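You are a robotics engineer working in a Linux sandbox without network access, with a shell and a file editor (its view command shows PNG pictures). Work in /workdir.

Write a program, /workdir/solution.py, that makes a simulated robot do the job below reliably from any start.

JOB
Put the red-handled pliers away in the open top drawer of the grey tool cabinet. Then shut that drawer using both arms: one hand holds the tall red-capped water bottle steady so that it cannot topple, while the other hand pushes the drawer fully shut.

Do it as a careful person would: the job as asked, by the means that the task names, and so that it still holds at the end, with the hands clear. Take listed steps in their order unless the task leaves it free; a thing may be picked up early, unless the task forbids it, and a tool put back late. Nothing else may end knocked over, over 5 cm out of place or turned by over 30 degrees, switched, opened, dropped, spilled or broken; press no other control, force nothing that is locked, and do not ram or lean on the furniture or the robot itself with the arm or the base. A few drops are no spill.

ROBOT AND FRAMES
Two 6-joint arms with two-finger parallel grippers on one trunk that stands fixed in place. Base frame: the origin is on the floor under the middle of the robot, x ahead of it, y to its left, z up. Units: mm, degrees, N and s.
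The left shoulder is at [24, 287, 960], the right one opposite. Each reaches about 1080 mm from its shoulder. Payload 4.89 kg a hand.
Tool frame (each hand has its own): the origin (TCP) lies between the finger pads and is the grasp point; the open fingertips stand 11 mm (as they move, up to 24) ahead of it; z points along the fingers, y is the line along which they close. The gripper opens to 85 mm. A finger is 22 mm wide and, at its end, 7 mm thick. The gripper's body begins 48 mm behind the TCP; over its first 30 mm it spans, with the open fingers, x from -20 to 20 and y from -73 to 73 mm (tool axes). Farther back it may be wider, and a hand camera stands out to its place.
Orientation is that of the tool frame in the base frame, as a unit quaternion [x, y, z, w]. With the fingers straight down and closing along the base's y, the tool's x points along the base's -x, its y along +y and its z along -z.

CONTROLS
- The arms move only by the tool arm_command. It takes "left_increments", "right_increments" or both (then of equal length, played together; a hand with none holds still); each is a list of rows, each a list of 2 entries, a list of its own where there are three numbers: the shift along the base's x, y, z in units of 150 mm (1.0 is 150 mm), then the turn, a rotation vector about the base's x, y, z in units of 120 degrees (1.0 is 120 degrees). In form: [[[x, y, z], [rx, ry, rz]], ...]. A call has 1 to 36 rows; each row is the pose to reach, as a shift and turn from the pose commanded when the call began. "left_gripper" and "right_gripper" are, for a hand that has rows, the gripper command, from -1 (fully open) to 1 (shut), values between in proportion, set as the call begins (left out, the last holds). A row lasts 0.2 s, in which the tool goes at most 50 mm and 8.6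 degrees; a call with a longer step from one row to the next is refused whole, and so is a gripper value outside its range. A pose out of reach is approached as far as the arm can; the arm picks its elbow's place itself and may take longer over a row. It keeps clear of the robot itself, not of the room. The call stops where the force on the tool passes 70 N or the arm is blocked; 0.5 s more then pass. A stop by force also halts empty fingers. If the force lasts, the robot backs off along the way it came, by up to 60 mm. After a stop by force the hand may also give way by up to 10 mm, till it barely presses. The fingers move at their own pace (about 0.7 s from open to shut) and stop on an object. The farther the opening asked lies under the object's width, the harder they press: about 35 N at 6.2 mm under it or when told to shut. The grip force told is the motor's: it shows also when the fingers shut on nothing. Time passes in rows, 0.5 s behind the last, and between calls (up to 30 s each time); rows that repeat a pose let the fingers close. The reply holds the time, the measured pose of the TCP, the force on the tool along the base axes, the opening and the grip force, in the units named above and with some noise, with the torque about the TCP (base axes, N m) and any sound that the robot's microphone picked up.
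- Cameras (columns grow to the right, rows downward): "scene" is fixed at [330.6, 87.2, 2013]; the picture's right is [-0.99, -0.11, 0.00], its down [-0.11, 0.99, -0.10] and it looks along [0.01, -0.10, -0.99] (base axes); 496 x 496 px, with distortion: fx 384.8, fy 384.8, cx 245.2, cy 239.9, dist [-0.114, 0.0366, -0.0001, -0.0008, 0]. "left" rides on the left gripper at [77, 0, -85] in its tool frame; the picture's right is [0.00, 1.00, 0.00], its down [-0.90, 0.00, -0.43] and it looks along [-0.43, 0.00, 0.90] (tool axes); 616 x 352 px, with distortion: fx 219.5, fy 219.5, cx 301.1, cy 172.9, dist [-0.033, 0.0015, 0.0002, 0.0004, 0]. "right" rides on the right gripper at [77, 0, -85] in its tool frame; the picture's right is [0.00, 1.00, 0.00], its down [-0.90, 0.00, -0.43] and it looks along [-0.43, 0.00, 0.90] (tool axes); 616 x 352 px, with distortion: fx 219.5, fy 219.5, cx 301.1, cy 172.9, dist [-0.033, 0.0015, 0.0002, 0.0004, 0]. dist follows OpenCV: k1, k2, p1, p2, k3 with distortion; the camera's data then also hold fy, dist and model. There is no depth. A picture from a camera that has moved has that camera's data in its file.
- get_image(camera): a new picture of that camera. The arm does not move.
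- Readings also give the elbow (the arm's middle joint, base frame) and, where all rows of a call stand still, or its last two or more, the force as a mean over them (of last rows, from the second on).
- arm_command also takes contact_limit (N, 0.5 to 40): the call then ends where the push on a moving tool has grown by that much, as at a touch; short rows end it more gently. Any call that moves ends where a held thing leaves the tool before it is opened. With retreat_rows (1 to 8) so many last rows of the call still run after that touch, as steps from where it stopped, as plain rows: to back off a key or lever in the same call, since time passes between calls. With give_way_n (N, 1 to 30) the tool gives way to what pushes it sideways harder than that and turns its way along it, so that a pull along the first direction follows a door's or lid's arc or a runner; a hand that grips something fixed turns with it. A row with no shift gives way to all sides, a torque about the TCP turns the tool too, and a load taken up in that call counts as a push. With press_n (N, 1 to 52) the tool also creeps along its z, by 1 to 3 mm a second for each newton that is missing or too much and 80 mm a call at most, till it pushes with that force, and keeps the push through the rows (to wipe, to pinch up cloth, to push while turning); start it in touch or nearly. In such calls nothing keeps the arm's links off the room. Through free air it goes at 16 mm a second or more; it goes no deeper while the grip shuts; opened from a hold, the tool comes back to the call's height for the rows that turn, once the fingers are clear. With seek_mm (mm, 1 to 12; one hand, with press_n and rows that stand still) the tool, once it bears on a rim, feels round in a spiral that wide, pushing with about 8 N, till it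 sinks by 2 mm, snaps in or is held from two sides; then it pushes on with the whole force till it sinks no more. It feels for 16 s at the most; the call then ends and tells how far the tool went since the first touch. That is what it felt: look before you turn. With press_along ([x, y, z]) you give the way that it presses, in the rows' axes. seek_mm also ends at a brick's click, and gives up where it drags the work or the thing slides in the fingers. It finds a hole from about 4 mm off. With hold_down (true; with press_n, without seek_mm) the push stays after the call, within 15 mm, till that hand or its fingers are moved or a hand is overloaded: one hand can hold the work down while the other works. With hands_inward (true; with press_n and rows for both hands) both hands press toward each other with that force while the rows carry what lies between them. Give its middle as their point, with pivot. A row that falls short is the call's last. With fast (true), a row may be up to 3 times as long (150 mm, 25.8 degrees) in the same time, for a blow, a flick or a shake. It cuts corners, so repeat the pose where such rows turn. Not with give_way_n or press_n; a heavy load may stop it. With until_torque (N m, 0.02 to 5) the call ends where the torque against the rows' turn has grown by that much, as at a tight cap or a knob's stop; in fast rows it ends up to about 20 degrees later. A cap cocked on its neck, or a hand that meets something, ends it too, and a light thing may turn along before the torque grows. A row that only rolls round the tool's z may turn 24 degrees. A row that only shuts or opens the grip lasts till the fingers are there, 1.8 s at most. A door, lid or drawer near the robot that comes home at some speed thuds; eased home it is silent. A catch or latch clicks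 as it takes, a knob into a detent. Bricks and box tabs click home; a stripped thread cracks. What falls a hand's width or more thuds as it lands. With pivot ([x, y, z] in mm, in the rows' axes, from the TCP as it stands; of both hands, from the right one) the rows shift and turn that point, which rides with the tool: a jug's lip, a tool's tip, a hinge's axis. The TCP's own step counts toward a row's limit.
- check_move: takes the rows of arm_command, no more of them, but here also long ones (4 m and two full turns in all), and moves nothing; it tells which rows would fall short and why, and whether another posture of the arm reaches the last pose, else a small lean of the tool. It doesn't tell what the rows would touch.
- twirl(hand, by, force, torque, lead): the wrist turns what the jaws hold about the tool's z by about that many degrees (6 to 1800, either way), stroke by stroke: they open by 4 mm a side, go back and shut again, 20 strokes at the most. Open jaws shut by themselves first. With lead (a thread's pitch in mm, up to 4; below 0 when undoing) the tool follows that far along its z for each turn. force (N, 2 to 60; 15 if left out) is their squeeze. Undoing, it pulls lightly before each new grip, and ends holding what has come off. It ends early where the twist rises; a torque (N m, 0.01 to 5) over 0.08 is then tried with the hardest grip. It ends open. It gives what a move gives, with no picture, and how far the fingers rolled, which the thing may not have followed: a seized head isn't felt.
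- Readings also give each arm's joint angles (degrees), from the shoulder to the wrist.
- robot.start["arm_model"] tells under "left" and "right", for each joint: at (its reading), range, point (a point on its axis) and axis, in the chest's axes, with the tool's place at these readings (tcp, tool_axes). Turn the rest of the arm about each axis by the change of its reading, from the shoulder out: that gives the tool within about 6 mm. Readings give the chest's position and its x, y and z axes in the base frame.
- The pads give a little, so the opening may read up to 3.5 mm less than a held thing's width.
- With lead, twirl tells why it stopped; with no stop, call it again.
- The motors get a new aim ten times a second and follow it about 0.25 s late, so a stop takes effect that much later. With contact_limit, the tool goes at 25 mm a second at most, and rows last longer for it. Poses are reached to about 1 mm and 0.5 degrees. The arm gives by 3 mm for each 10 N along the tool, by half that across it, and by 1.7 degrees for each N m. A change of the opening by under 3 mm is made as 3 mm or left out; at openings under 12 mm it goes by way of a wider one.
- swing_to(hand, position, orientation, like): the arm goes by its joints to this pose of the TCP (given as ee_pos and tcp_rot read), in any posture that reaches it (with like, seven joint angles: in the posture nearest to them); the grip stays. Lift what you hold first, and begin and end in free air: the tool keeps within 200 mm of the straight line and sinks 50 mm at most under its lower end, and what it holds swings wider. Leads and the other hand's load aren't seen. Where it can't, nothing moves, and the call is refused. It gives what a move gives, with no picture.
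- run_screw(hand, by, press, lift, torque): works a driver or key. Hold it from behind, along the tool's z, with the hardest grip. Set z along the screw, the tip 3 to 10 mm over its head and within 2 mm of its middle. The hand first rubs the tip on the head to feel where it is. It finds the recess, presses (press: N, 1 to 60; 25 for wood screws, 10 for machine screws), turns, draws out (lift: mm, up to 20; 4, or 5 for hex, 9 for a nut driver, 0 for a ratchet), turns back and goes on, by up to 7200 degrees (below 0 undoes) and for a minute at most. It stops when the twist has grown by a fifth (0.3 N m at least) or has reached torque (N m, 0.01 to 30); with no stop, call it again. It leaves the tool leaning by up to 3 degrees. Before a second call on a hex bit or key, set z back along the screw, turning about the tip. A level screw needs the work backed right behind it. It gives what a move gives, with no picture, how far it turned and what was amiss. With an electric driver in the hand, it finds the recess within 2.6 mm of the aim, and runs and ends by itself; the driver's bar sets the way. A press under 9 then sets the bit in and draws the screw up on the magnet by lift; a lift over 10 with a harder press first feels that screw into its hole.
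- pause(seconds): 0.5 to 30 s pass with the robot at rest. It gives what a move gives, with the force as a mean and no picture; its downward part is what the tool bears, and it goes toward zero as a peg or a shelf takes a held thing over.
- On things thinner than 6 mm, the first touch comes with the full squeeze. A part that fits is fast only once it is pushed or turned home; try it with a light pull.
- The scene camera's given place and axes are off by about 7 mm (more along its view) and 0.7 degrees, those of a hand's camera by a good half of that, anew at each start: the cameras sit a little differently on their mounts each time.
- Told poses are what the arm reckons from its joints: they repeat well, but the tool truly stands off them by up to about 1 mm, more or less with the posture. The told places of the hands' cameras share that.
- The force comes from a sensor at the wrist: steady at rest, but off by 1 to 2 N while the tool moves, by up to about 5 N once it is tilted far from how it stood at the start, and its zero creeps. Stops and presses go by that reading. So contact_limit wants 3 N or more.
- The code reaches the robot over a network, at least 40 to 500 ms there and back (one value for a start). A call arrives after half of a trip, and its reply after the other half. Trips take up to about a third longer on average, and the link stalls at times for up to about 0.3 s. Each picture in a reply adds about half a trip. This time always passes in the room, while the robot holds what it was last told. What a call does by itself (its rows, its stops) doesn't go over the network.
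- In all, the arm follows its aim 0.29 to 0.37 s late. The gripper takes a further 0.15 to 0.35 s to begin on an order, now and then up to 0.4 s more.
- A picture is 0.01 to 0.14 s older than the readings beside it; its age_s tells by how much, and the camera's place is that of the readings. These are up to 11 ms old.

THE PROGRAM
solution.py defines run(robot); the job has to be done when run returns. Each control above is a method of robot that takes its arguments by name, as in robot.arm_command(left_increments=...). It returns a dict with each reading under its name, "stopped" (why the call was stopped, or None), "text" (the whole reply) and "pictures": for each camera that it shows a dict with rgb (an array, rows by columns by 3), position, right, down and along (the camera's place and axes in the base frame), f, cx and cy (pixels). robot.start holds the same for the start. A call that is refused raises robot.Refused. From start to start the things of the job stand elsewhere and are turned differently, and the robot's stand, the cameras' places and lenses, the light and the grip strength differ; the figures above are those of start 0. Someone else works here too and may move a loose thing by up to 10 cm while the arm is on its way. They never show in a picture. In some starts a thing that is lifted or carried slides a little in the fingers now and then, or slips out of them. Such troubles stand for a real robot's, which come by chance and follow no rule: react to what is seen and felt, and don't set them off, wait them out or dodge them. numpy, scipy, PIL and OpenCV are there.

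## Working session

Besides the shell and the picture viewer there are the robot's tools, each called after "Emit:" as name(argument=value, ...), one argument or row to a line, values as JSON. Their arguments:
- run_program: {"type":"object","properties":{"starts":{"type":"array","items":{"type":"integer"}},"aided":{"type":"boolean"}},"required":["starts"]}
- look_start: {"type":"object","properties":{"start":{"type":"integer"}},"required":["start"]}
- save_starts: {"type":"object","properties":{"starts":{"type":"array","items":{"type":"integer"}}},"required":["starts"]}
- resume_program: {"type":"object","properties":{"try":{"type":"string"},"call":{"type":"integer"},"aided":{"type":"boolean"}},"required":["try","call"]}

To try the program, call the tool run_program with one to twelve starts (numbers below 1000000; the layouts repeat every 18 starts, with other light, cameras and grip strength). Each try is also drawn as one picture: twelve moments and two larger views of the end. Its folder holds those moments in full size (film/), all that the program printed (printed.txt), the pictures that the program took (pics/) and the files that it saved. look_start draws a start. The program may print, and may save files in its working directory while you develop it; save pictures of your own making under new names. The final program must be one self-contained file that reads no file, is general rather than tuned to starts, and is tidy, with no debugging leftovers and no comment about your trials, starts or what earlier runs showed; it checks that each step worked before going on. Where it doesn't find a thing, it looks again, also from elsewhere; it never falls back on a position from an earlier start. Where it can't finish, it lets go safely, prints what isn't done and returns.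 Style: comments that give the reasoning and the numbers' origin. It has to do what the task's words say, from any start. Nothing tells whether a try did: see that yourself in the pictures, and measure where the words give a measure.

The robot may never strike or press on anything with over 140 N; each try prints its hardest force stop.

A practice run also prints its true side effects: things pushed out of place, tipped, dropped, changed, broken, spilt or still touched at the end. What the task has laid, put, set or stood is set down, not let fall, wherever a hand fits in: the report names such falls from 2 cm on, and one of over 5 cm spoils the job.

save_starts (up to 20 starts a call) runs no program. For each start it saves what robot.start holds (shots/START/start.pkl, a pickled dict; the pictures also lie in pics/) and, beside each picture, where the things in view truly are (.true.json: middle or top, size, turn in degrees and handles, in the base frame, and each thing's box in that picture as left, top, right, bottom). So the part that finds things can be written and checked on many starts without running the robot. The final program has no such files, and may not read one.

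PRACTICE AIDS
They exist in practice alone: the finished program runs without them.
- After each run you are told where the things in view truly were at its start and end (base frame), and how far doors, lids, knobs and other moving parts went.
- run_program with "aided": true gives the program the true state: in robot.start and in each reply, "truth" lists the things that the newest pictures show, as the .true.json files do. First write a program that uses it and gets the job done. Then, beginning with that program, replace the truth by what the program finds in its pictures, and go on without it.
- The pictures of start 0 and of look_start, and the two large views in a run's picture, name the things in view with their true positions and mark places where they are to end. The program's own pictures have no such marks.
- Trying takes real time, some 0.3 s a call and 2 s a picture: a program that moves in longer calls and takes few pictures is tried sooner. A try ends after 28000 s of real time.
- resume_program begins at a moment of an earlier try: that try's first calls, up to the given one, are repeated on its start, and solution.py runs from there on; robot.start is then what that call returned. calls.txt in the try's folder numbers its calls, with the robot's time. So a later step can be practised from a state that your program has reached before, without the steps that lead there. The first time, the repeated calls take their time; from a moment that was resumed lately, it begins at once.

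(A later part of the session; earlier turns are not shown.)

View /workdir/tmp/hands.png

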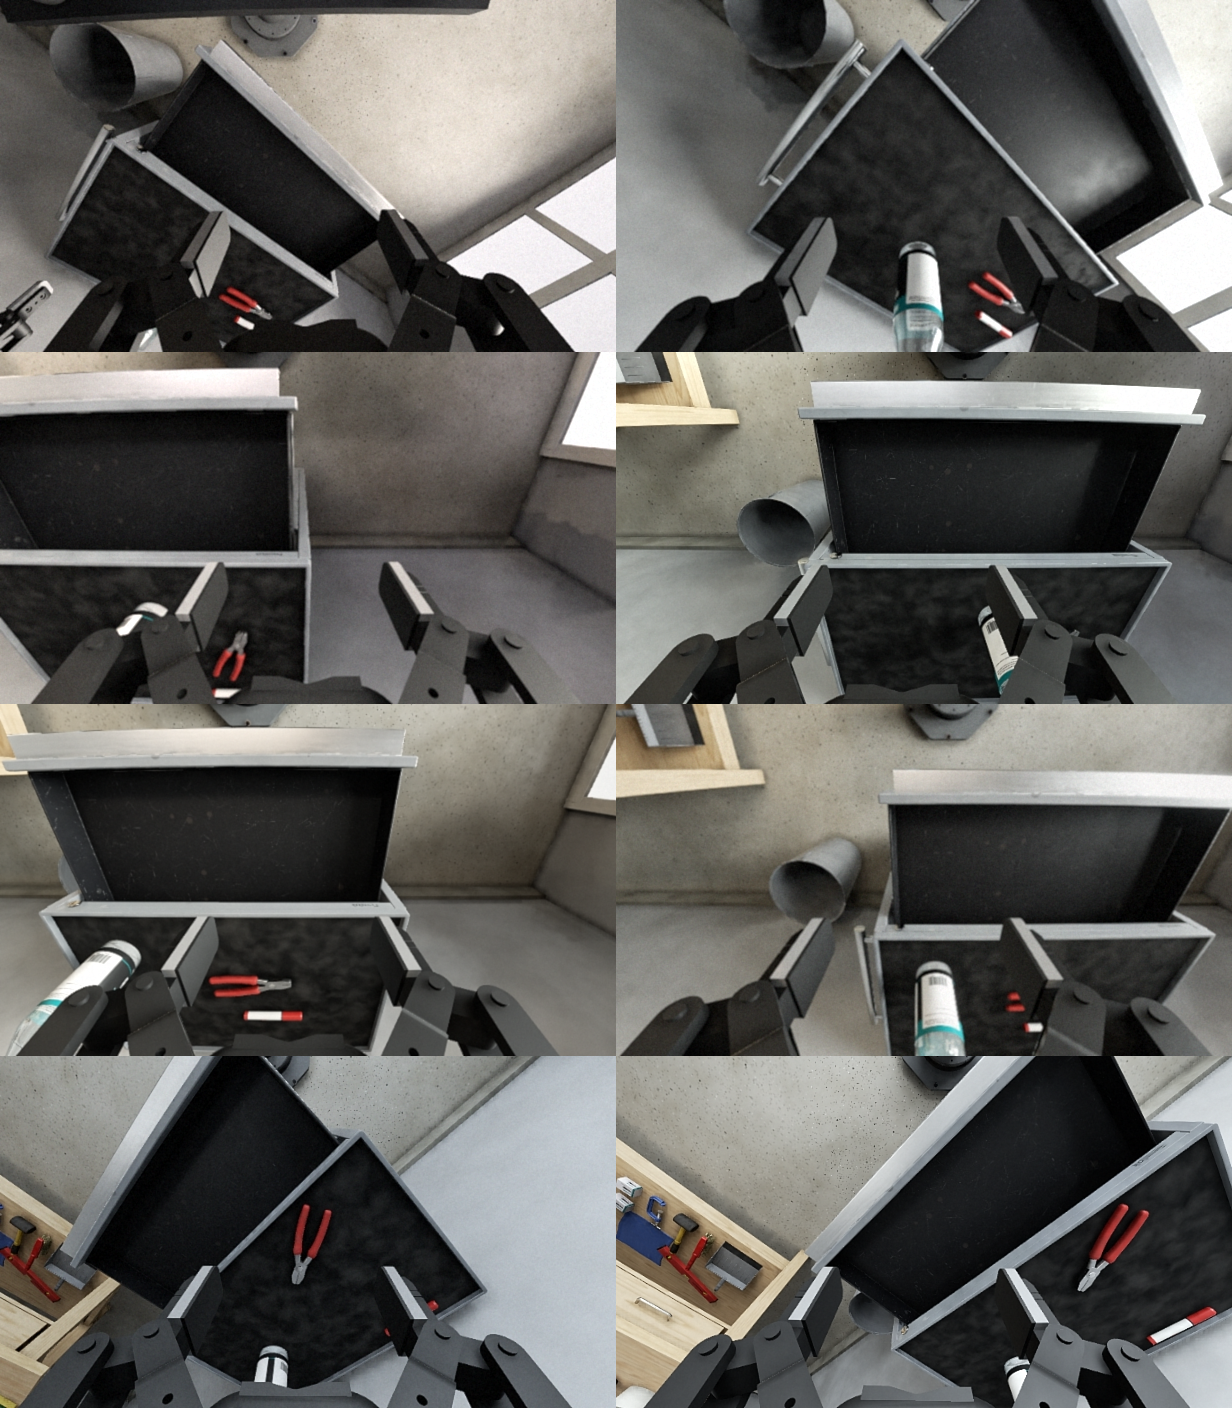

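```bash
cd /workdir; mkdir -p dev; cat > dev/common.py <<'EOF'
import json,pickle,numpy as np,cv2
def load(i):
    s=pickle.load(open(f'/workdir/shots/{i}/start.pkl','rb'))
    T={}
    for c in ['scene','left','right']:
        for t in json.load(open(f'/workdir/shots/{i}/pics/000_{c}.true.json'))['things']: T[t['name']]=t
    return s,T
def cabframe(T):
    d=T['top tool cabinet drawer inside']; a=np.radians(d['yaw']+90)
    u=np.array([np.cos(a),np.sin(a),0]); v=np.array([-np.sin(a),np.cos(a),0])
    C=np.array([*d['top'][:2],0])+T['top tool cabinet drawer']['now']*u
    return C,u,v,a
def proj(p,P):
    P=np.asarray(P,float)-np.asarray(p['position'])
    z=P@np.asarray(p['along']); x=P@np.asarray(p['right'])/z; y=P@np.asarray(p['down'])/z
    k1,k2,p1,p2,k3=p['dist']; r=x*x+y*y; s=1+k1*r+k2*r*r+k3*r**3
    xd=x*s+2*p1*x*y+p2*(r+2*x*x); yd=y*s+p1*(r+2*y*y)+2*p2*x*y
    return np.stack([p['f']*xd+p['cx'],p['fy']*yd+p['cy']],-1)
def rect(p,C,u,v,z,ur,vr,res=1.0):
    U,V=np.meshgrid(np.arange(ur[1],ur[0],-res),np.arange(vr[1],vr[0],-res),indexing='ij')
    P=C+U[...,None]*u+V[...,None]*v+np.array([0,0,z])
    m=proj(p,P).astype(np.float32)
    return cv2.remap(p['rgb'],m[...,0],m[...,1],cv2.INTER_CUBIC)
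def loadpic(path):
    p=json.load(open(path+'.json')); p={k:(np.array(v) if isinstance(v,list) else v) for k,v in p.items()}
    p['rgb']=cv2.imread(path+'.png')[...,::-1].copy(); return p
EOF
cd dev; python3 -c "
from common import *
for i in range(18):
    s,T=load(i); C,u,v,a=cabframe(T)
    L=lambda p:np.round([(np.array(p)-C)@u,(np.array(p)-C)@v])
    b=np.array(T['deionized water bottle']['centre']); p=np.array(T['pliers']['centre'])
    d=lambda q:(int(np.hypot(q[0]-60,q[1]-420)),int(np.hypot(q[0]-60,q[1]+420)))
    print(i,C[:2].round(),np.degrees(a),'pl',L(p),T['pliers']['yaw']-np.degrees(a),'bot',L(b),'mk',L(T['marker pen']['centre']) if 'marker pen' in T else '', 'dist pl',d(p),'bot',d(b),'sep',int(np.linalg.norm((b-p)[:2])))
ims=[]
for i in [2,10,16,14]:
    s,T=load(i); C,u,v,a=cabframe(T)
    im=rect(s['pictures']['scene'],C,u,v,960,(-550,300),(-450,400),1.25)[...,::-1].copy()
    for U in range(-500,301,100): cv2.line(im,(0,int((300-U)/1.25)),(10,int((300-U)/1.25)),(0,255,255)); cv2.putText(im,str(U),(10,int((300-U)/1.25)+4),0,.4,(0,255,255))
    for V in range(-400,401,100): cv2.line(im,(int((400-V)/1.25),0),(int((400-V)/1.25),10),(0,255,255));cv2.putText(im,str(V),(int((400-V)/1.25)-10,22),0,.4,(0,255,255))
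    ims.append(im)
cv2.imwrite('../tmp/rect.png',np.vstack([np.hstack(ims[:2]),np.hstack(ims[2:])]))
"
```

```text
0 [676.   0.] 0.0 pl [-82.  93.] 105.0 bot [   9. -201.] mk [74. 57.] dist pl (626, 740) bot (881, 662) sep 307
1 [726.  50.] 0.0 pl [-114.  245.] -29.0 bot [ -81. -295.] mk [106. 170.] dist pl (565, 903) bot (885, 610) sep 541
2 [ 796. -160.] -45.0 pl [  1. 176.] 93.0 bot [ 41. -51.] mk  dist pl (974, 942) bot (973, 754) sep 230
3 [ 796. -160.] -45.0 pl [ 53. -52.] 106.0 bot [  65. -206.] mk  dist pl (984, 759) bot (999, 639) sep 153
4 [ 796. -231.] -45.0 pl [-124.  212.] -87.0 bot [-7. 26.] mk  dist pl (898, 905) bot (976, 778) sep 219
5 [ 867. -231.] -45.0 pl [-46. 136.] -27.0 bot [-114. -100.] mk  dist pl (1015, 927) bot (917, 685) sep 245
6 [ 867. -231.] -45.0 pl [-143.   37.] -51.0 bot [  -9. -254.] mk  dist pl (899, 797) bot (1031, 621) sep 320
7 [ 867. -231.] -45.0 pl [-98. 173.] -113.0 bot [-115. -180.] mk  dist pl (974, 940) bot (918, 614) sep 353
8 [ 796. -160.] -45.0 pl [106.   7.] -38.0 bot [ -66. -123.] mk  dist pl (1043, 837) bot (864, 640) sep 216
9 [ 796. -231.] -45.0 pl [-121.    3.] 143.0 bot [ 140. -162.] mk  dist pl (861, 708) bot (1124, 720) sep 308
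10 [ 876. -100.] 0.0 pl [ 34. 180.] 157.0 bot [-85.  27.] mk  dist pl (915, 986) bot (881, 809) sep 193
11 [676.   0.] 0.0 pl [-89. 208.] -107.0 bot [  74. -279.] mk [74. 67.] dist pl (568, 819) bot (982, 704) sep 513
12 [876. 100.] 0.0 pl [-25.  39.] 96.0 bot [-114. -219.] mk  dist pl (839, 968) bot (885, 763) sep 272
13 [ 832. -196.] -45.0 pl [-19.  88.] -53.0 bot [-101. -255.] mk  dist pl (981, 873) bot (892, 532) sep 352
14 [ 832. -196.] -45.0 pl [-22. 173.] 39.0 bot [  47. -109.] mk  dist pl (999, 949) bot (1028, 736) sep 289
15 [761. 195.] 45.0 pl [-135.  125.] -59.0 bot [  49. -163.] mk  dist pl (566, 798) bot (904, 1004) sep 342
16 [ 832. -196.] -45.0 pl [-92.  46.] 225.0 bot [  63. -142.] mk  dist pl (902, 806) bot (1044, 720) sep 244
17 [ 676. -100.] 0.0 pl [ 15. 189.] -92.0 bot [ -2. -58.] mk [ 74. 131.] dist pl (712, 810) bot (843, 667) sep 247
```

View /workdir/tmp/rect.png

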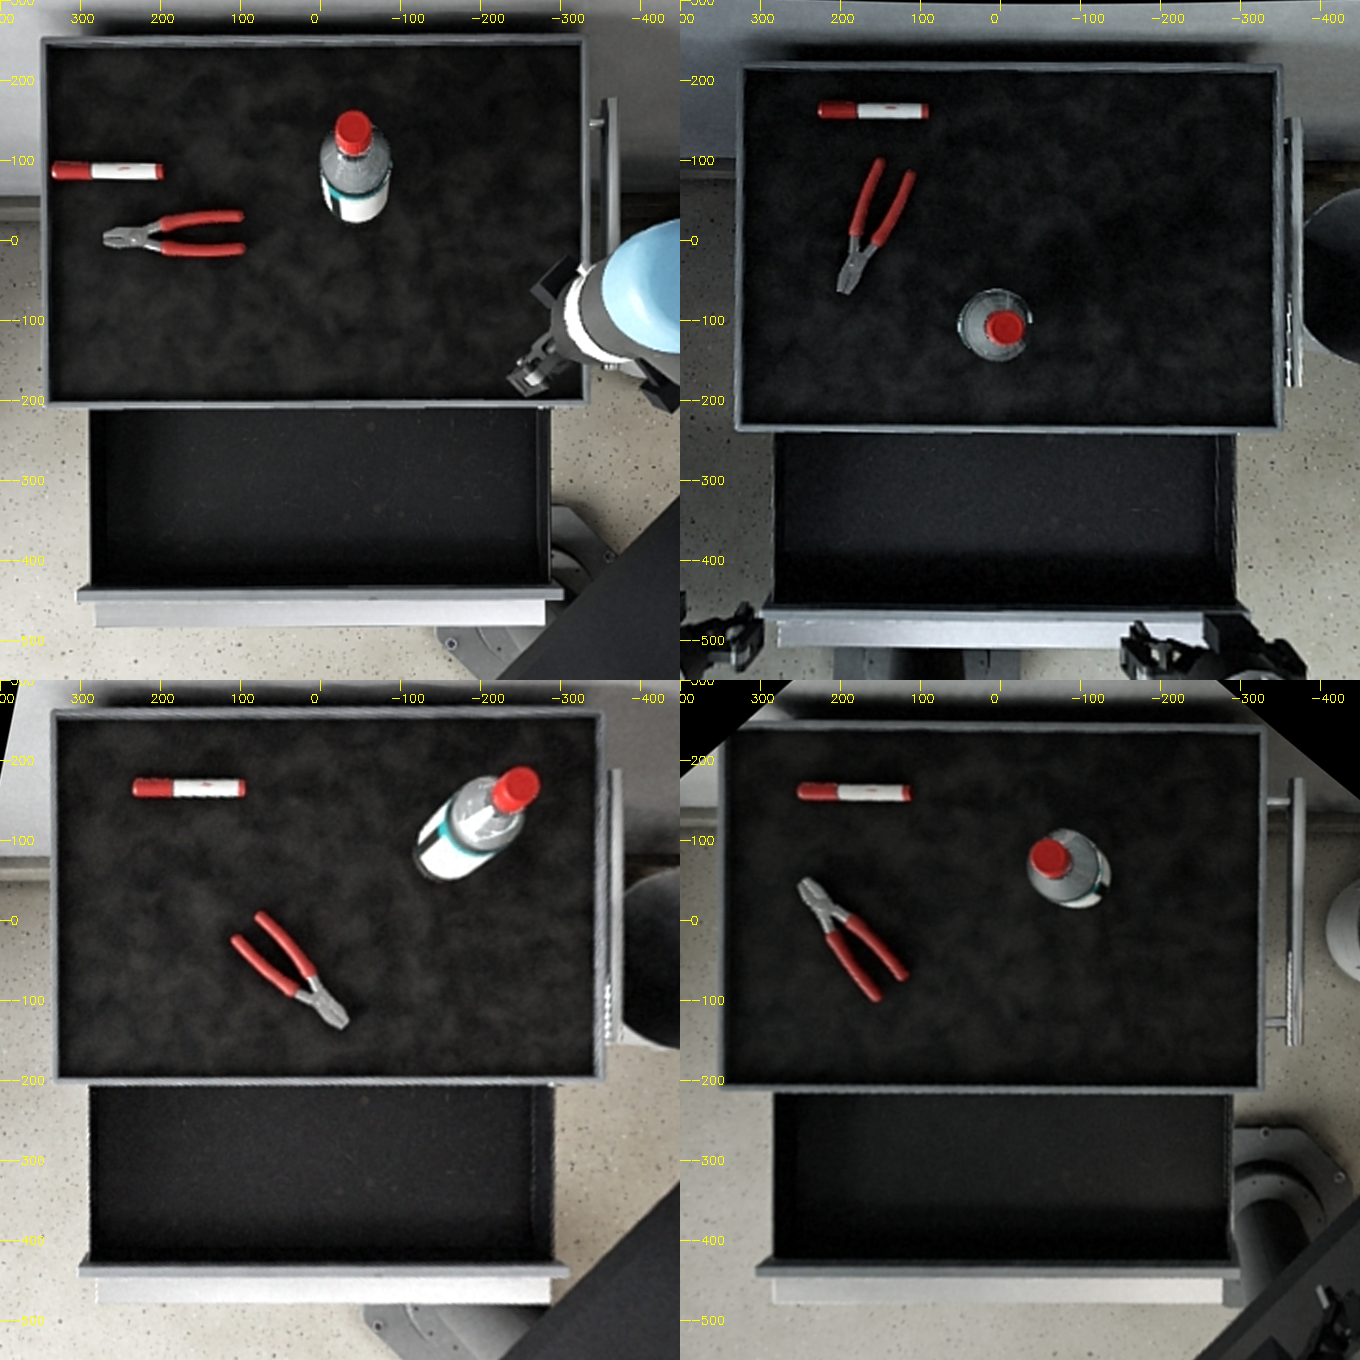

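```bash
cd /workdir/dev; cat > kin0.py <<'EOF'
import numpy as np, pickle
from scipy.spatial.transform import Rotation as Rot
Z=np.array([0,0,1.])
SG={'left':-1,'right':1}
def fk(h,q):
    s=SG[h]; q1,q2,q4,q5,q6,q7=np.radians(q)
    B=np.array([60,-420*s,960.]); r=np.array([np.cos(s*q1),np.sin(s*q1),0]); n=s*np.cross(Z,r)
    E=B+425*(np.sin(q2)*r+np.cos(q2)*Z); W1=E+392*(np.sin(q2+q4)*r+np.cos(q2+q4)*Z)
    a=q2+q4-q5; w=np.cos(a)*r-np.sin(a)*Z; d=-np.sin(a)*r-np.cos(a)*Z
    W=W1+134*n+100*w; z=np.cos(q6)*n+np.sin(q6)*d; x=-np.cos(q7)*w-np.sin(q7)*s*np.cross(z,w)
    return W+242*z,np.stack([x,np.cross(z,x),z],1)
def ik(h,p,R):
    s=SG[h]; B=np.array([60,-420*s,960.]); z=R[:,2]; x=R[:,0]; W=p-242*z-B
    rho=np.sqrt(W[0]**2+W[1]**2-134**2); psi=np.arctan2(W[1],W[0])-s*np.arctan2(134,rho)
    r=np.array([np.cos(psi),np.sin(psi),0]); n=s*np.cross(Z,r)
    q6=np.arccos(z@n); a=np.arctan2(-z@r,-z[2]); w=np.cos(a)*r-np.sin(a)*Z
    q7=np.arctan2(-s*x@np.cross(z,w),-x@w)
    X=rho-100*np.cos(a); H=W[2]+100*np.sin(a)
    q4=np.arccos((X*X+H*H-425**2-392**2)/(2*425*392)); q2=np.arctan2(X,H)-np.arctan2(392*np.sin(q4),425+392*np.cos(q4))
    return np.degrees([s*psi,q2,q4,q2+q4-a,q6,q7])
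def ori(az,pitch,roll=0):
    # fingers point toward heading az, pitch below horizontal; camera under / toward the robot at roll 0
    az,pitch,roll=np.radians([az,pitch,roll]); f=np.array([np.cos(az),np.sin(az),0])
    z=np.cos(pitch)*f-np.sin(pitch)*Z; x=-np.sin(pitch)*f-np.cos(pitch)*Z
    return np.stack([x,np.cross(z,x),z],1)@Rot.from_rotvec([0,0,roll]).as_matrix()
def Q(st,h): return np.delete(st[h+'_joint angles'],2)
class Bot:
    def __init__(s,robot): s.r=robot; s.st=robot.start; s.n=0
    def pose(s,h): return np.array(s.st[h+'_ee_pos']),Rot.from_quat(s.st[h+'_tcp_rot']).as_matrix()
    def play(s,h,poses,**kw):
        for i in range(0,len(poses),36):
            p0,R0=s.pose(h)
            rows=[[((p-p0)/150).tolist(),(Rot.from_matrix(R@R0.T).as_rotvec(degrees=True)/120).tolist()] for p,R in poses[i:i+36]]
            s.st=s.r.arm_command(**{h+'_increments':rows},**kw)
            if s.st['stopped']: print('stopped',s.st['stopped']); break
        return s.st
    def line(s,h,p,R=None,step=35,**kw):
        p0,R0=s.pose(h); R=R0 if R is None else R; p=np.array(p,float); rv=Rot.from_matrix(R@R0.T).as_rotvec()
        n=int(max(1,np.ceil(np.linalg.norm(p-p0)/step),np.ceil(np.degrees(np.linalg.norm(rv))/7)))
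        return s.play(h,[(p0+(p-p0)*t,Rot.from_rotvec(rv*t).as_matrix()@R0) for t in np.arange(1,n+1)/n],**kw)
    def joint(s,h,p,R,**kw):
        q0=ik(h,*s.pose(h)); q1=ik(h,np.array(p,float),R); print(h,'to',np.round(q1))
        n=int(np.ceil(np.abs(q1-q0).sum()/4))+1
        P=[fk(h,q0+(q1-q0)*t) for t in np.arange(1,n+1)/n]
        return s.play(h,P,**kw)
    def grip(s,h,g):
        p,R=s.pose(h); return s.play(h,[(p,R)]*5,**{h+'_gripper':g})
    def pic(s,c):
        r=s.r.get_image(camera=c); return r
EOF
python3 -c "
from common import *; from kin0 import *
for i in range(0,18,3):
    s,T=load(i)
    for h in SG:
        p,R=fk(h,Q(s,h)); print(np.round(p-s[h+'_ee_pos'],1),np.round(ik(h,np.array(s[h+'_ee_pos']),Rot.from_quat(s[h+'_tcp_rot']).as_matrix())-Q(s,h),2))
print(ik('right',np.array([520,-230,1110.]),ori(15,15)))
print(ik('left',np.array([400,60,1350.]),ori(-70,20)),ik('right',np.array([450,-150,1350.]),ori(0,90)))
print(ik('left',np.array([330,420,930.]),ori(-60,35)))
"
cat kin0.py > ../solution.py; cat >> ../solution.py <<'EOF'
def run(robot):
    b=Bot(robot)
    # left hand looks at the right gripper from the side
    b.joint('right',[450,-130,1330],ori(0,90)); print(b.st['text'], list(b.st.keys()), list(b.st['pictures']))
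    b.joint('left',[420,40,1400],ori(-80,25))
    r=b.pic('left'); print(r['text'],list(r.keys()))
    b.joint('right',[450,-130,1330],ori(0,90,90)); b.pic('left')
    b.joint('right',[450,-130,1330],ori(0,90,-90)); b.pic('left')
    b.grip('right',1); b.pic('left'); b.pic('right'); b.grip('right',-1)
    b.joint('right',[420,-280,1300],ori(15,15)); b.pic('right')
    b.joint('left',[440,200,1300],ori(0,90))
    b.line('right',[500,-250,1130],ori(15,15)); b.pic('right'); b.pic('scene')
    b.line('right',[590,-226.5,1120],ori(15,15)); b.pic('right')
    b.line('right',[420,-280,1300],ori(15,15))
    # drawer from the side
    b.joint('left',[330,430,1150],ori(-60,50)); b.pic('left')
    b.line('left',[270,380,990],ori(-80,45)); b.pic('left')
    b.line('left',[330,380,1150],ori(-60,60))
    b.joint('left',[594,120,1100],ori(0,90)); b.pic('left')
    b.joint('left',[594,90,1060],ori(0,90,90)); b.pic('left')
    b.grip('left',1)
    for xy,z in [((520,220),1010),((461,220),1020),((350,200),900),((216,200),990),((190,200),990)]:
        b.line('left',[*b.pose('left')[0][:2],1060],ori(0,90)); b.line('left',[*xy,1060]); b.line('left',[*xy,z])
        r=b.line('left',[*xy,z-80],step=4,contact_limit=5); print(xy,r['left_ee_pos'],r['left_contact_force'],r['stopped'])
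    b.line('left',[190,200,1100])
EOF
```

```text
[0.1 0.1 0.6] [ 0.01  0.04  0.03 -0.03  0.    0.01]
[0.1 0.3 0.1] [-0.04 -0.03  0.05  0.01  0.    0.06]
[-0.2  0.3 -0.1] [ 0.03  0.04 -0.06 -0.02  0.    0.03]
[ 0.3 -0.1  0.2] [ 0.01 -0.04  0.07  0.03  0.    0.01]
[-0.5 -0.   0.1] [-0.03  0.04 -0.01  0.03  0.   -0.03]
[0.  0.5 0.1] [-0.07 -0.03  0.05  0.03 -0.01  0.05]
[ 0.4  0.5 -0.8] [ 0.05 -0.04 -0.04  0.01 -0.05 -0.05]
[ 0.2 -0.2 -0.3] [ 0.02 -0.01 -0.05 -0.07 -0.01  0.02]
[ 0.3 -0.2  0.2] [-0.02 -0.05  0.07  0.02  0.   -0.02]
[0.1 0.1 0.1] [-0.02 -0.06  0.08  0.07 -0.04  0.09]
[ 0.1  0.  -0.3] [ 0.02 -0.06  0.03  0.08  0.03  0.02]
[ 0.  -0.5 -0.5] [ 0.08 -0.01 -0.04  0.06  0.04  0.08]
[ -1.10682941  -5.27753049 146.80235288 215.94119607  74.45613738
  -4.27420843]
[  2.65604758 -26.76864126 113.75191698 133.60634133  29.86740872
 -39.33086432] [18.28587506  3.03519426 54.98758112 58.02277538 90.         18.28587506]
[ -78.71968562  -29.75107684  148.2453898    71.47109928   57.28706768
 -153.27245309]
```

```bash
cd /workdir; sed -i 's/\[420,-280,1300\]/[540,-240,1300]/g; s/\[500,-250,1130\]/[530,-242.5,1130]/; s/\[330,430,1150\],ori(-60,50)/[400,380,1150],ori(-45,60)/; s/\[270,380,990\],ori(-80,45)/[330,370,1000],ori(-60,65)/; s/\[330,380,1150\],ori(-60,60)/[400,380,1150],ori(-45,60)/' solution.py; cd dev; python3 -c "
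from kin0 import *
for p,R in [([420,40,1400],ori(-80,25)),([400,380,1150],ori(-45,60)),([330,370,1000],ori(-60,65)),([190,200,1000],ori(0,90))]: print(ik('left',np.array(p,float),R))
"
```

```text
[  5.22641489 -18.26955648  95.05310267 106.17265097  29.01505136
 -57.21626582]
[-41.37686471 -38.67904213 119.26004589  82.67050125  60.0660947
 -85.81821957]
[ -47.07730519  -47.53759882  139.58820382   84.25320641   66.17247659
 -108.72486113]
[ 27.79408891 -39.76708178 136.31137557  96.54429379  90.
  27.79408891]
```

Emit:
run_program(
  starts=[0],
  aided=true,
)

```text
start 0: the program ran to its end; ended at 183 s after 59 calls; force stops 0; side effects: none; picture: runs/002_start0/film.png
truly, at the start (base frame, mm): pliers middle [594.0, 93.0, 968.0], turned 105.0 degrees; top tool cabinet drawer inside top [426.0, 0.0, 852.0], turned -90.0 degrees; deionized water bottle middle [685.0, -201.0, 1081.0], turned 121.0 degrees; top tool cabinet drawer middle [336.0, 0.0, 872.0], slid to 250.0 (shut 0.0, open 375.0); lid middle [685.0, -201.0, 1195.0], turned 121.0 degrees; marker pen middle [750.0, 57.0, 969.0], turned 90.0 degrees
truly, at the end (base frame, mm): pliers middle [594.0, 93.0, 968.0], turned 105.0 degrees; deionized water bottle middle [685.0, -201.0, 1081.0], turned 121.0 degrees; top tool cabinet drawer middle [391.0, 0.0, 872.0], slid to 195.2 (shut 0.0, open 375.0); lid middle [685.0, -201.0, 1195.0], turned 121.0 degrees
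truly, parts that move: top tool cabinet drawer slides from 0 (shut) to 375 (open) mm: 250 at the start, 195.2 to 250 on the way, 195.2 at the end; second tool cabinet drawer slides from 0 (shut) to 375 (open) mm: 0 at the start, 0 to 0 on the way, 0 at the end; third tool cabinet drawer slides from 0 (shut) to 375 (open) mm: 0 at the start, 0 to 0 on the way, 0 at the end
n about the tool's z of: [150.0, -190.0]
chest position: [0.0, -0.2, 959.9]
chest axes: [[1.0, 0.0, 0.0], [0.0, 1.0, 0.0], [0.0, 0.0, 1.0]] ['stopped', 'text', 't', 'left_ee_pos', 'left_tcp_rot', 'left_contact_force', 'left_moment', 'left_width', 'left_grip_force', 'left_joint angles', 'left_elbow', 'right_ee_pos', 'right_tcp_rot', 'right_contact_force', 'right_moment', 'right_width', 'right_grip_force', 'right_joint angles', 'right_elbow', "right joints allow a turn about the tool's z of", 'chest position', 'chest axes', 'truth', 'pictures'] []
left to [  5. -18.  95. 106.  29. -57.]
taken ['stopped', 'text', 'taken', 'truth', 'pictures']
right to [ 21.   3.  58.  61.  90. 111.]
right to [ 21.   3.  58.  61.  90. -69.]
right to [ -3. -23. 125. 177.  72.  -5.]
left to [12. -5. 72. 66. 90. 12.]
left to [-41. -39. 119.  83.  60. -86.]
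left to [17. 15. 80. 94. 90. 17.]
left to [ 19.  17.  82.  99.  90. -71.]
stopped stopped in row 9 (left hand): the force on the tool changed by as much as was asked; the commanded pose now lies on the row's line, as far along as the tool got
(520, 220) [520.9, 220.3, 984.0] [-0.2, -0.2, 0.5] stopped in row 9 (left hand): the force on the tool changed by as much as was asked; the commanded pose now lies on the row's line, as far along as the tool got
stopped stopped in row 9 (left hand): the force on the tool changed by as much as was asked; the commanded pose now lies on the row's line, as far along as the tool got
(461, 220) [461.3, 220.4, 994.1] [-0.2, 0.2, 1.0] stopped in row 9 (left hand): the force on the tool changed by as much as was asked; the commanded pose now lies on the row's line, as far along as the tool got
stopped stopped in row 9 (left hand): the force on the tool changed by as much as was asked; the commanded pose now lies on the row's line, as far along as the tool got
(350, 200) [350.4, 199.5, 876.0] [-0.1, -0.1, 0.2] stopped in row 9 (left hand): the force on the tool changed by as much as was asked; the commanded pose now lies on the row's line, as far along as the tool got
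stopped stopped in row 12 (left hand): the force on the tool changed by as much as was asked; the commanded pose now lies on the row's line, as far along as the tool got
(216, 200) [216.3, 200.1, 951.7] [-0.3, -0.3, 0.4] stopped in row 12 (left hand): the force on the tool changed by as much as was asked; the commanded pose now lies on the row's line, as far along as the tool got
(190, 200) [190.7, 199.9, 910.3] [-0.4, 0.1, -0.1] None
```

```bash
cd /workdir/runs/002_start0; ls . pics film; head -c 1500 printed.txt; cat calls.txt | head -20; python3 -c "
import cv2,glob,numpy as np
f=sorted(glob.glob('pics/*.png')); print(f)
ims=[]
for x in f:
    if '000_' in x or 'scene' in x: continue
    im=cv2.imread(x); cv2.putText(im,x[5:],(5,20),0,.6,(0,255,255),2); ims.append(im)
while len(ims)%2: ims.append(ims[0]*0)
r=[np.hstack(ims[i:i+2]) for i in range(0,len(ims),2)]
cv2.imwrite('../../tmp/a.png',np.vstack(r[:3])); cv2.imwrite('../../tmp/b.png',np.vstack(r[3:]))
"
```

```text
.:
calls.txt
film
film.png
pics
printed.txt
solution.py

film:
00_0s.png
01_14s.png
02_33s.png
03_53s.png
04_73s.png
05_81s.png
06_102s.png
07_115s.png
08_132s.png
09_148s.png
10_165s.png
11_183s.png

pics:
000_left.json
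000_left.png
000_right.json
000_right.png
000_scene.json
000_scene.png
006_left.json
006_left.png
009_left.json
009_left.png
013_left.json
013_left.png
016_left.json
016_left.png
017_right.json
017_right.png
024_right.json
024_right.png
030_right.json
030_right.png
031_scene.json
031_scene.png
033_right.json
033_right.png
039_left.json
039_left.png
041_left.json
041_left.png
049_left.json
049_left.png
052_left.json
052_left.png
right to [21.  3. 58. 61. 90. 21.]
t: 5.7
left_ee_pos: [438.7, 179.6, 1243.7]
left_tcp_rot: [0.0, 1.0, 0.0, 0.0]
left_contact_force: [0.2, -0.4, -0.3]
left_moment: [0.06, 0.02, 0.0]
left_width: 85.1
left_grip_force: 0.1
left_joint angles: [15.0, -6.8, 0.0, 81.4, 74.7, 90.0, 15.0]
left_elbow: [10.0, 426.0, 1381.8]
right_ee_pos: [450.5, -130.5, 1330.1]
right_tcp_rot: [0.0, 1.0, 0.0, 0.0]
right_contact_force: [0.8, -0.4, 0.0]
right_moment: [0.08, 0.1, 0.0]
right_width: 85.1
right_grip_force: 0.1
right_joint angles: [20.6, 3.1, 0.0, 58.2, 61.4, 90.0, 20.6]
right_elbow: [79.0, -405.1, 1384.2]
right joints allow a turn about the tool's z of: [150.0, -190.0]
chest position: [0.0, -0.2, 959.9]
chest axes: [[1.0, 0.0, 0.0], [0.0, 1.0, 0.0], [0.0, 0.0, 1.0]] ['stopped', 'text', 't', 'left_ee_pos', 'left_tcp_rot', 'left_contact_force', 'left_moment', 'left_width', 'left_grip_force', 'left_joint angles', 'left_elbow', 'right_ee_pos', 'right_tcp_rot', 'right_contact_force', 'right_moment', 'right_width', 'right_grip_force', 'right_joint angles', 'right_elbow', "right joints allow a turn about the tool's z of", 'chest position', 'chest axes', 'truth', 'pictures'] []
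left to [  5. -18.  95. 106.  29. -57.]
taken ['stopped', 'text', 'taken', 'truth', 'pictures']
right to [ 21.   3.  58.  61.  90. 111.]
right to [ 21.   3.  58.  61.  90. -69.]
right to [ -3. -23. 125. 177.  72.  -5.]
left to [12. -5. 72. 66. 90. 12.]
left to [-41. -39. 119.  83.  60. -86.]
left to [17. 15. 80. 94. 90. 17.]
le1 5.7 s arm_command
2 13.9 s arm_command
3 17.9 s arm_command
4 18.4 s get_image
5 24.4 s arm_command
6 24.8 s get_image
7 33.2 s arm_command
8 36.5 s arm_command
9 36.9 s get_image
10 40.4 s arm_command
11 40.8 s get_image
12 41.4 s get_image
13 44.7 s arm_command
14 52.9 s arm_command
15 61.1 s arm_command
16 63.7 s arm_command
17 64.1 s get_image
18 72.6 s arm_command
19 77.4 s arm_command
20 79.5 s arm_command
['pics/000_left.png', 'pics/000_right.png', 'pics/000_scene.png', 'pics/006_left.png', 'pics/009_left.png', 'pics/013_left.png', 'pics/016_left.png', 'pics/017_right.png', 'pics/024_right.png', 'pics/030_right.png', 'pics/031_scene.png', 'pics/033_right.png', 'pics/039_left.png', 'pics/041_left.png', 'pics/049_left.png', 'pics/052_left.png']
```

View /workdir/tmp/a.png

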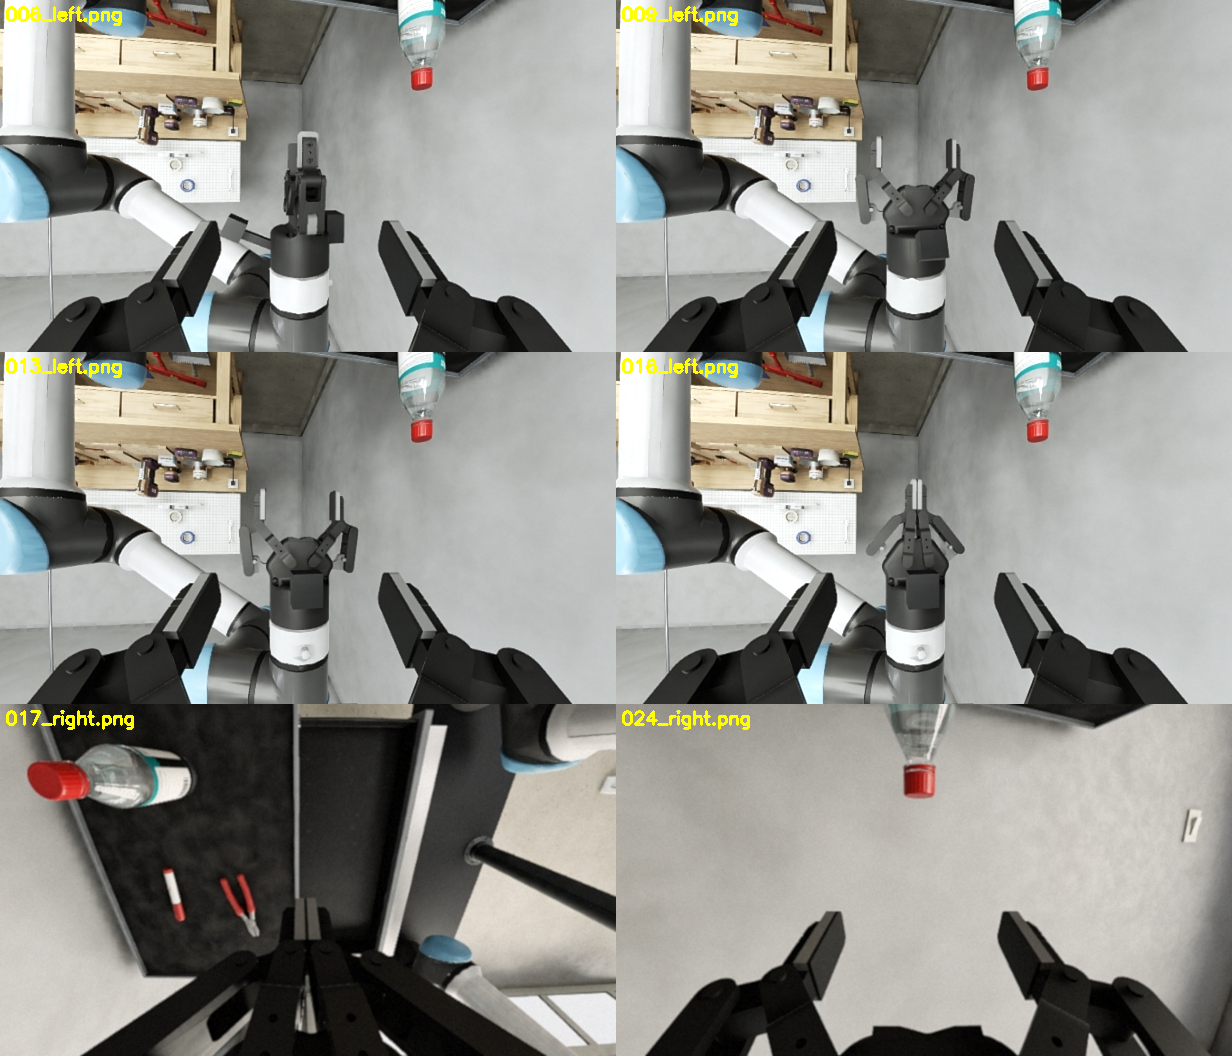

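View /workdir/tmp/b.png

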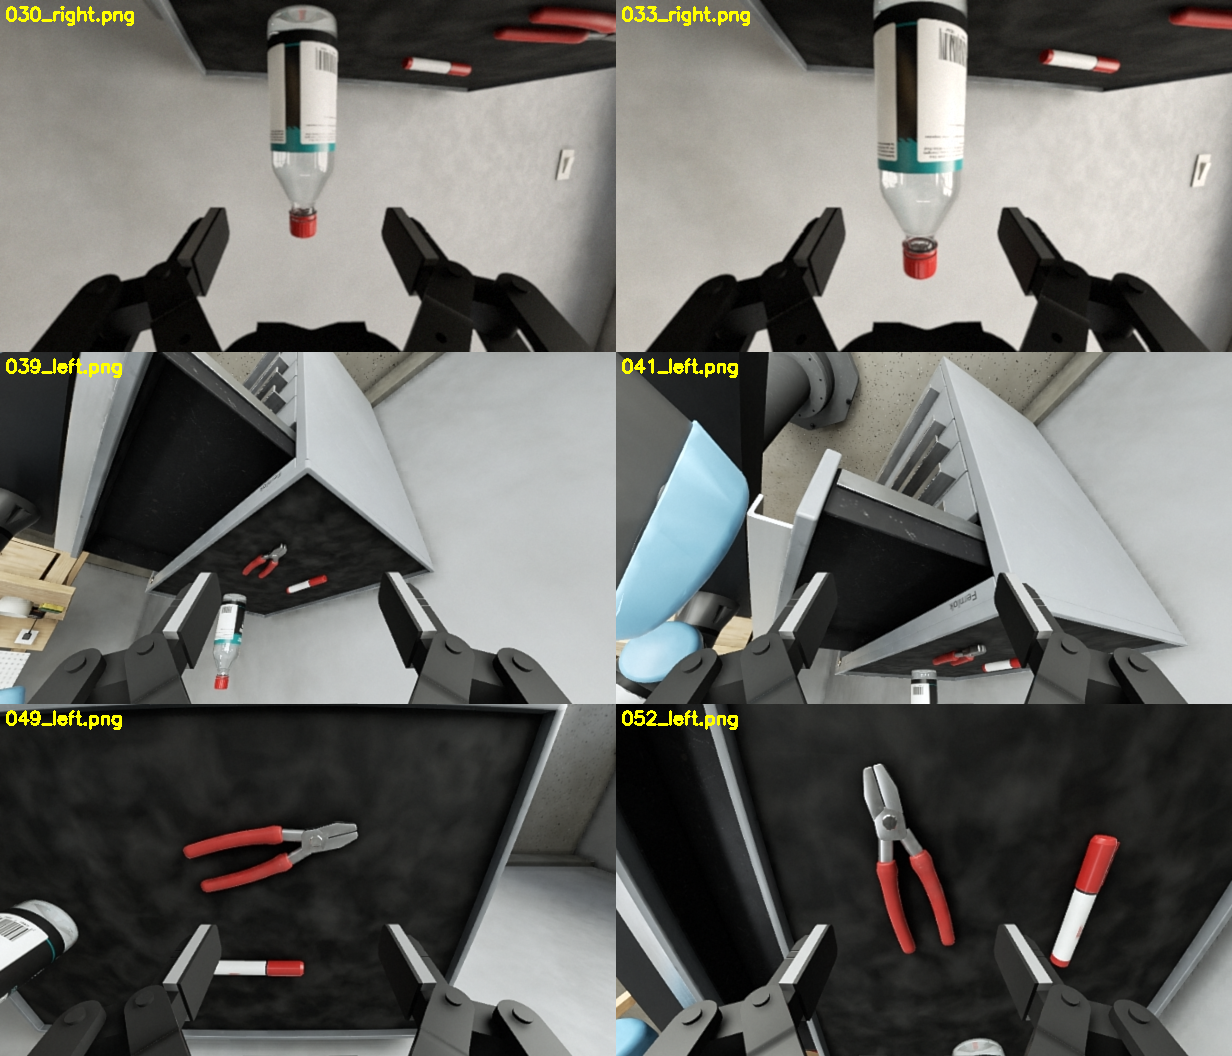

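View /workdir/runs/002_start0/film.png

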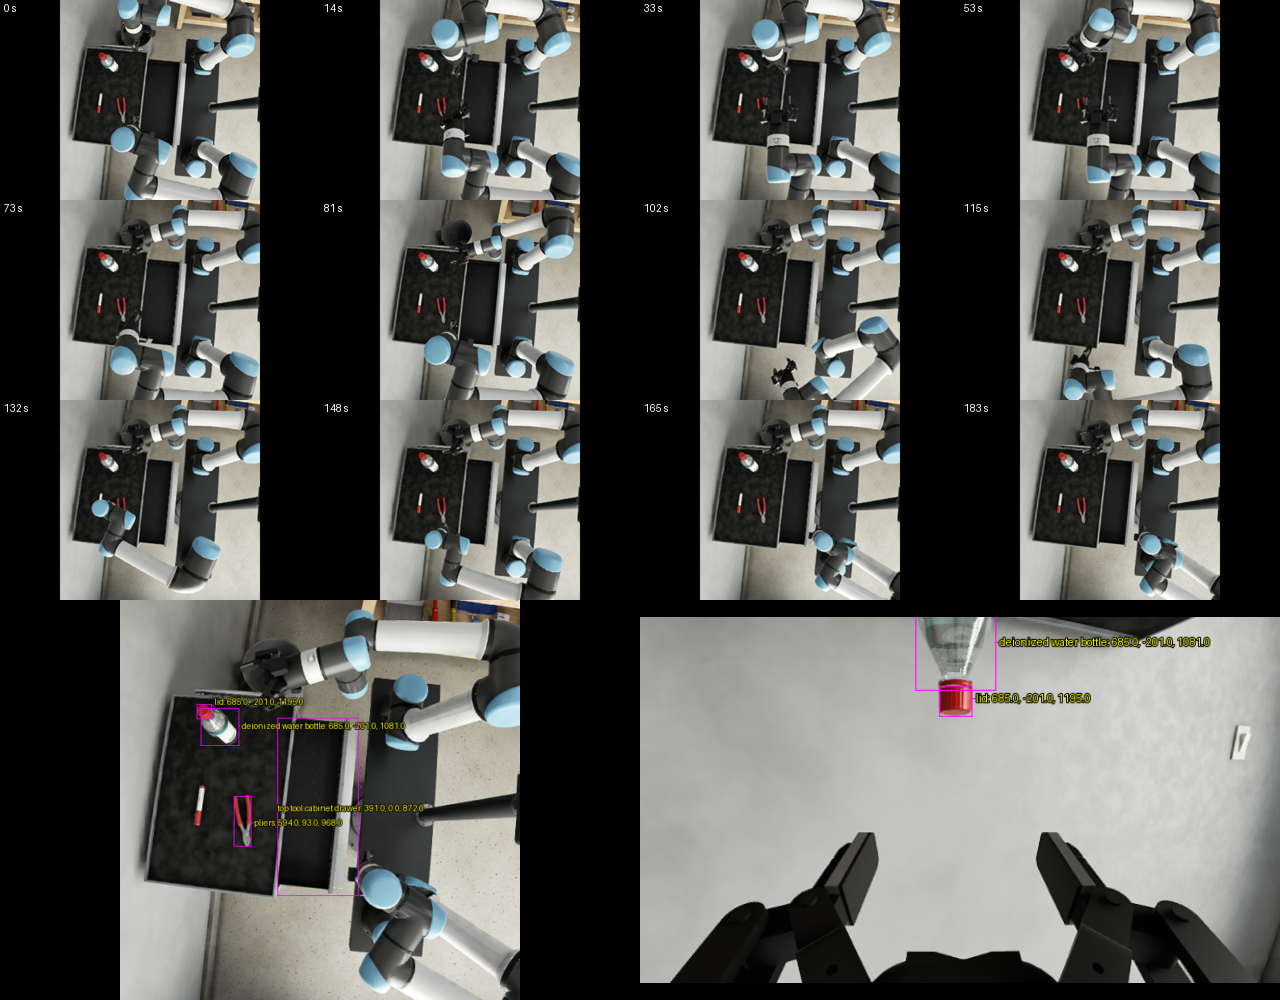

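```bash
cd /workdir/runs/002_start0; sed -n 36,60p calls.txt | tr '\n' ';'; cd /workdir/dev; python3 -c "
from common import *
from kin0 import *
R='../runs/002_start0/'
def plane(p,O,a,b,ar,br,res,step):
    A,B=np.meshgrid(np.arange(ar[0],ar[1],res),np.arange(br[1],br[0],-res))
    m=proj(p,np.array(O)+A[...,None]*np.array(a)+B[...,None]*np.array(b)).astype(np.float32)
    im=cv2.remap(p['rgb'],m[...,0],m[...,1],cv2.INTER_CUBIC)[...,::-1].copy()
    for x in range(-(-ar[0]//step)*step,ar[1],step):
        X=int((x-ar[0])/res); cv2.line(im,(X,0),(X,8),(0,255,0)); cv2.putText(im,str(x),(X-10,20),0,.35,(0,255,0))
        for y in range(-(-br[0]//step)*step,br[1],step): cv2.circle(im,(X,int((br[1]-y)/res)),1,(0,255,0),-1)
    for y in range(-(-br[0]//step)*step,br[1],step):
        Y=int((br[1]-y)/res); cv2.putText(im,str(y),(0,Y+4),0,.35,(0,255,0))
    return im
a=np.radians(15)
i1=plane(loadpic(R+'pics/030_right'),[685,-201,0],[np.sin(a),-np.cos(a),0],Z,(-60,60),(950,1220),0.45,20)
i2=plane(loadpic(R+'pics/006_left'),[450.5,-130.5,1330],[-1,0,0],-Z,(-80,120),(-230,40),0.45,20)
i3=plane(loadpic(R+'pics/013_left'),[450.5,-130.5,1330],[-1,0,0],-Z,(-100,100),(-230,40),0.45,20)
i4=plane(loadpic(R+'pics/041_left'),[0,300,0],[-1,0,0],Z,(-300,-140),(800,980),0.45,20)
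a=np.radians(95)
i5=plane(loadpic(R+'pics/052_left'),[594,93,968],[1,0,0],[0,1,0],(-60,60),(-90,90),0.45,20)
i6=plane(loadpic(R+'pics/016_left'),[450.5,-130.5,1330],[-1,0,0],-Z,(-80,80),(-140,40),0.45,20)
top=np.hstack([i1,i2,i3]); bot=np.hstack([i4,i5,i6]); bot=np.pad(bot,((0,0),(0,top.shape[1]-bot.shape[1]),(0,0)))
cv2.imwrite('../tmp/a.png',np.vstack([top,bot]))
cv2.imwrite('../tmp/b.png',np.hstack([cv2.imread(R+'film/'+f) for f in ['09_148s.png','10_165s.png','11_183s.png']]))
"
```

```text
36 132.4 s arm_command;37 132.9 s get_image;38 136.3 s arm_command;39 140.0 s arm_command;40 142.0 s arm_command;41 143.5 s arm_command;42 146.2 s arm_command;43 147.9 s arm_command;44 149.3 s arm_command;45 150.8 s arm_command;46 153.5 s arm_command;47 154.9 s arm_command;48 156.7 s arm_command;49 158.8 s arm_command;50 161.4 s arm_command;51 163.6 s arm_command;52 165.4 s arm_command;53 166.8 s arm_command;54 170.2 s arm_command;55 172.0 s arm_command;56 173.3 s arm_command;57 174.8 s arm_command;58 180.0 s arm_command;59 182.3 s arm_command;
```

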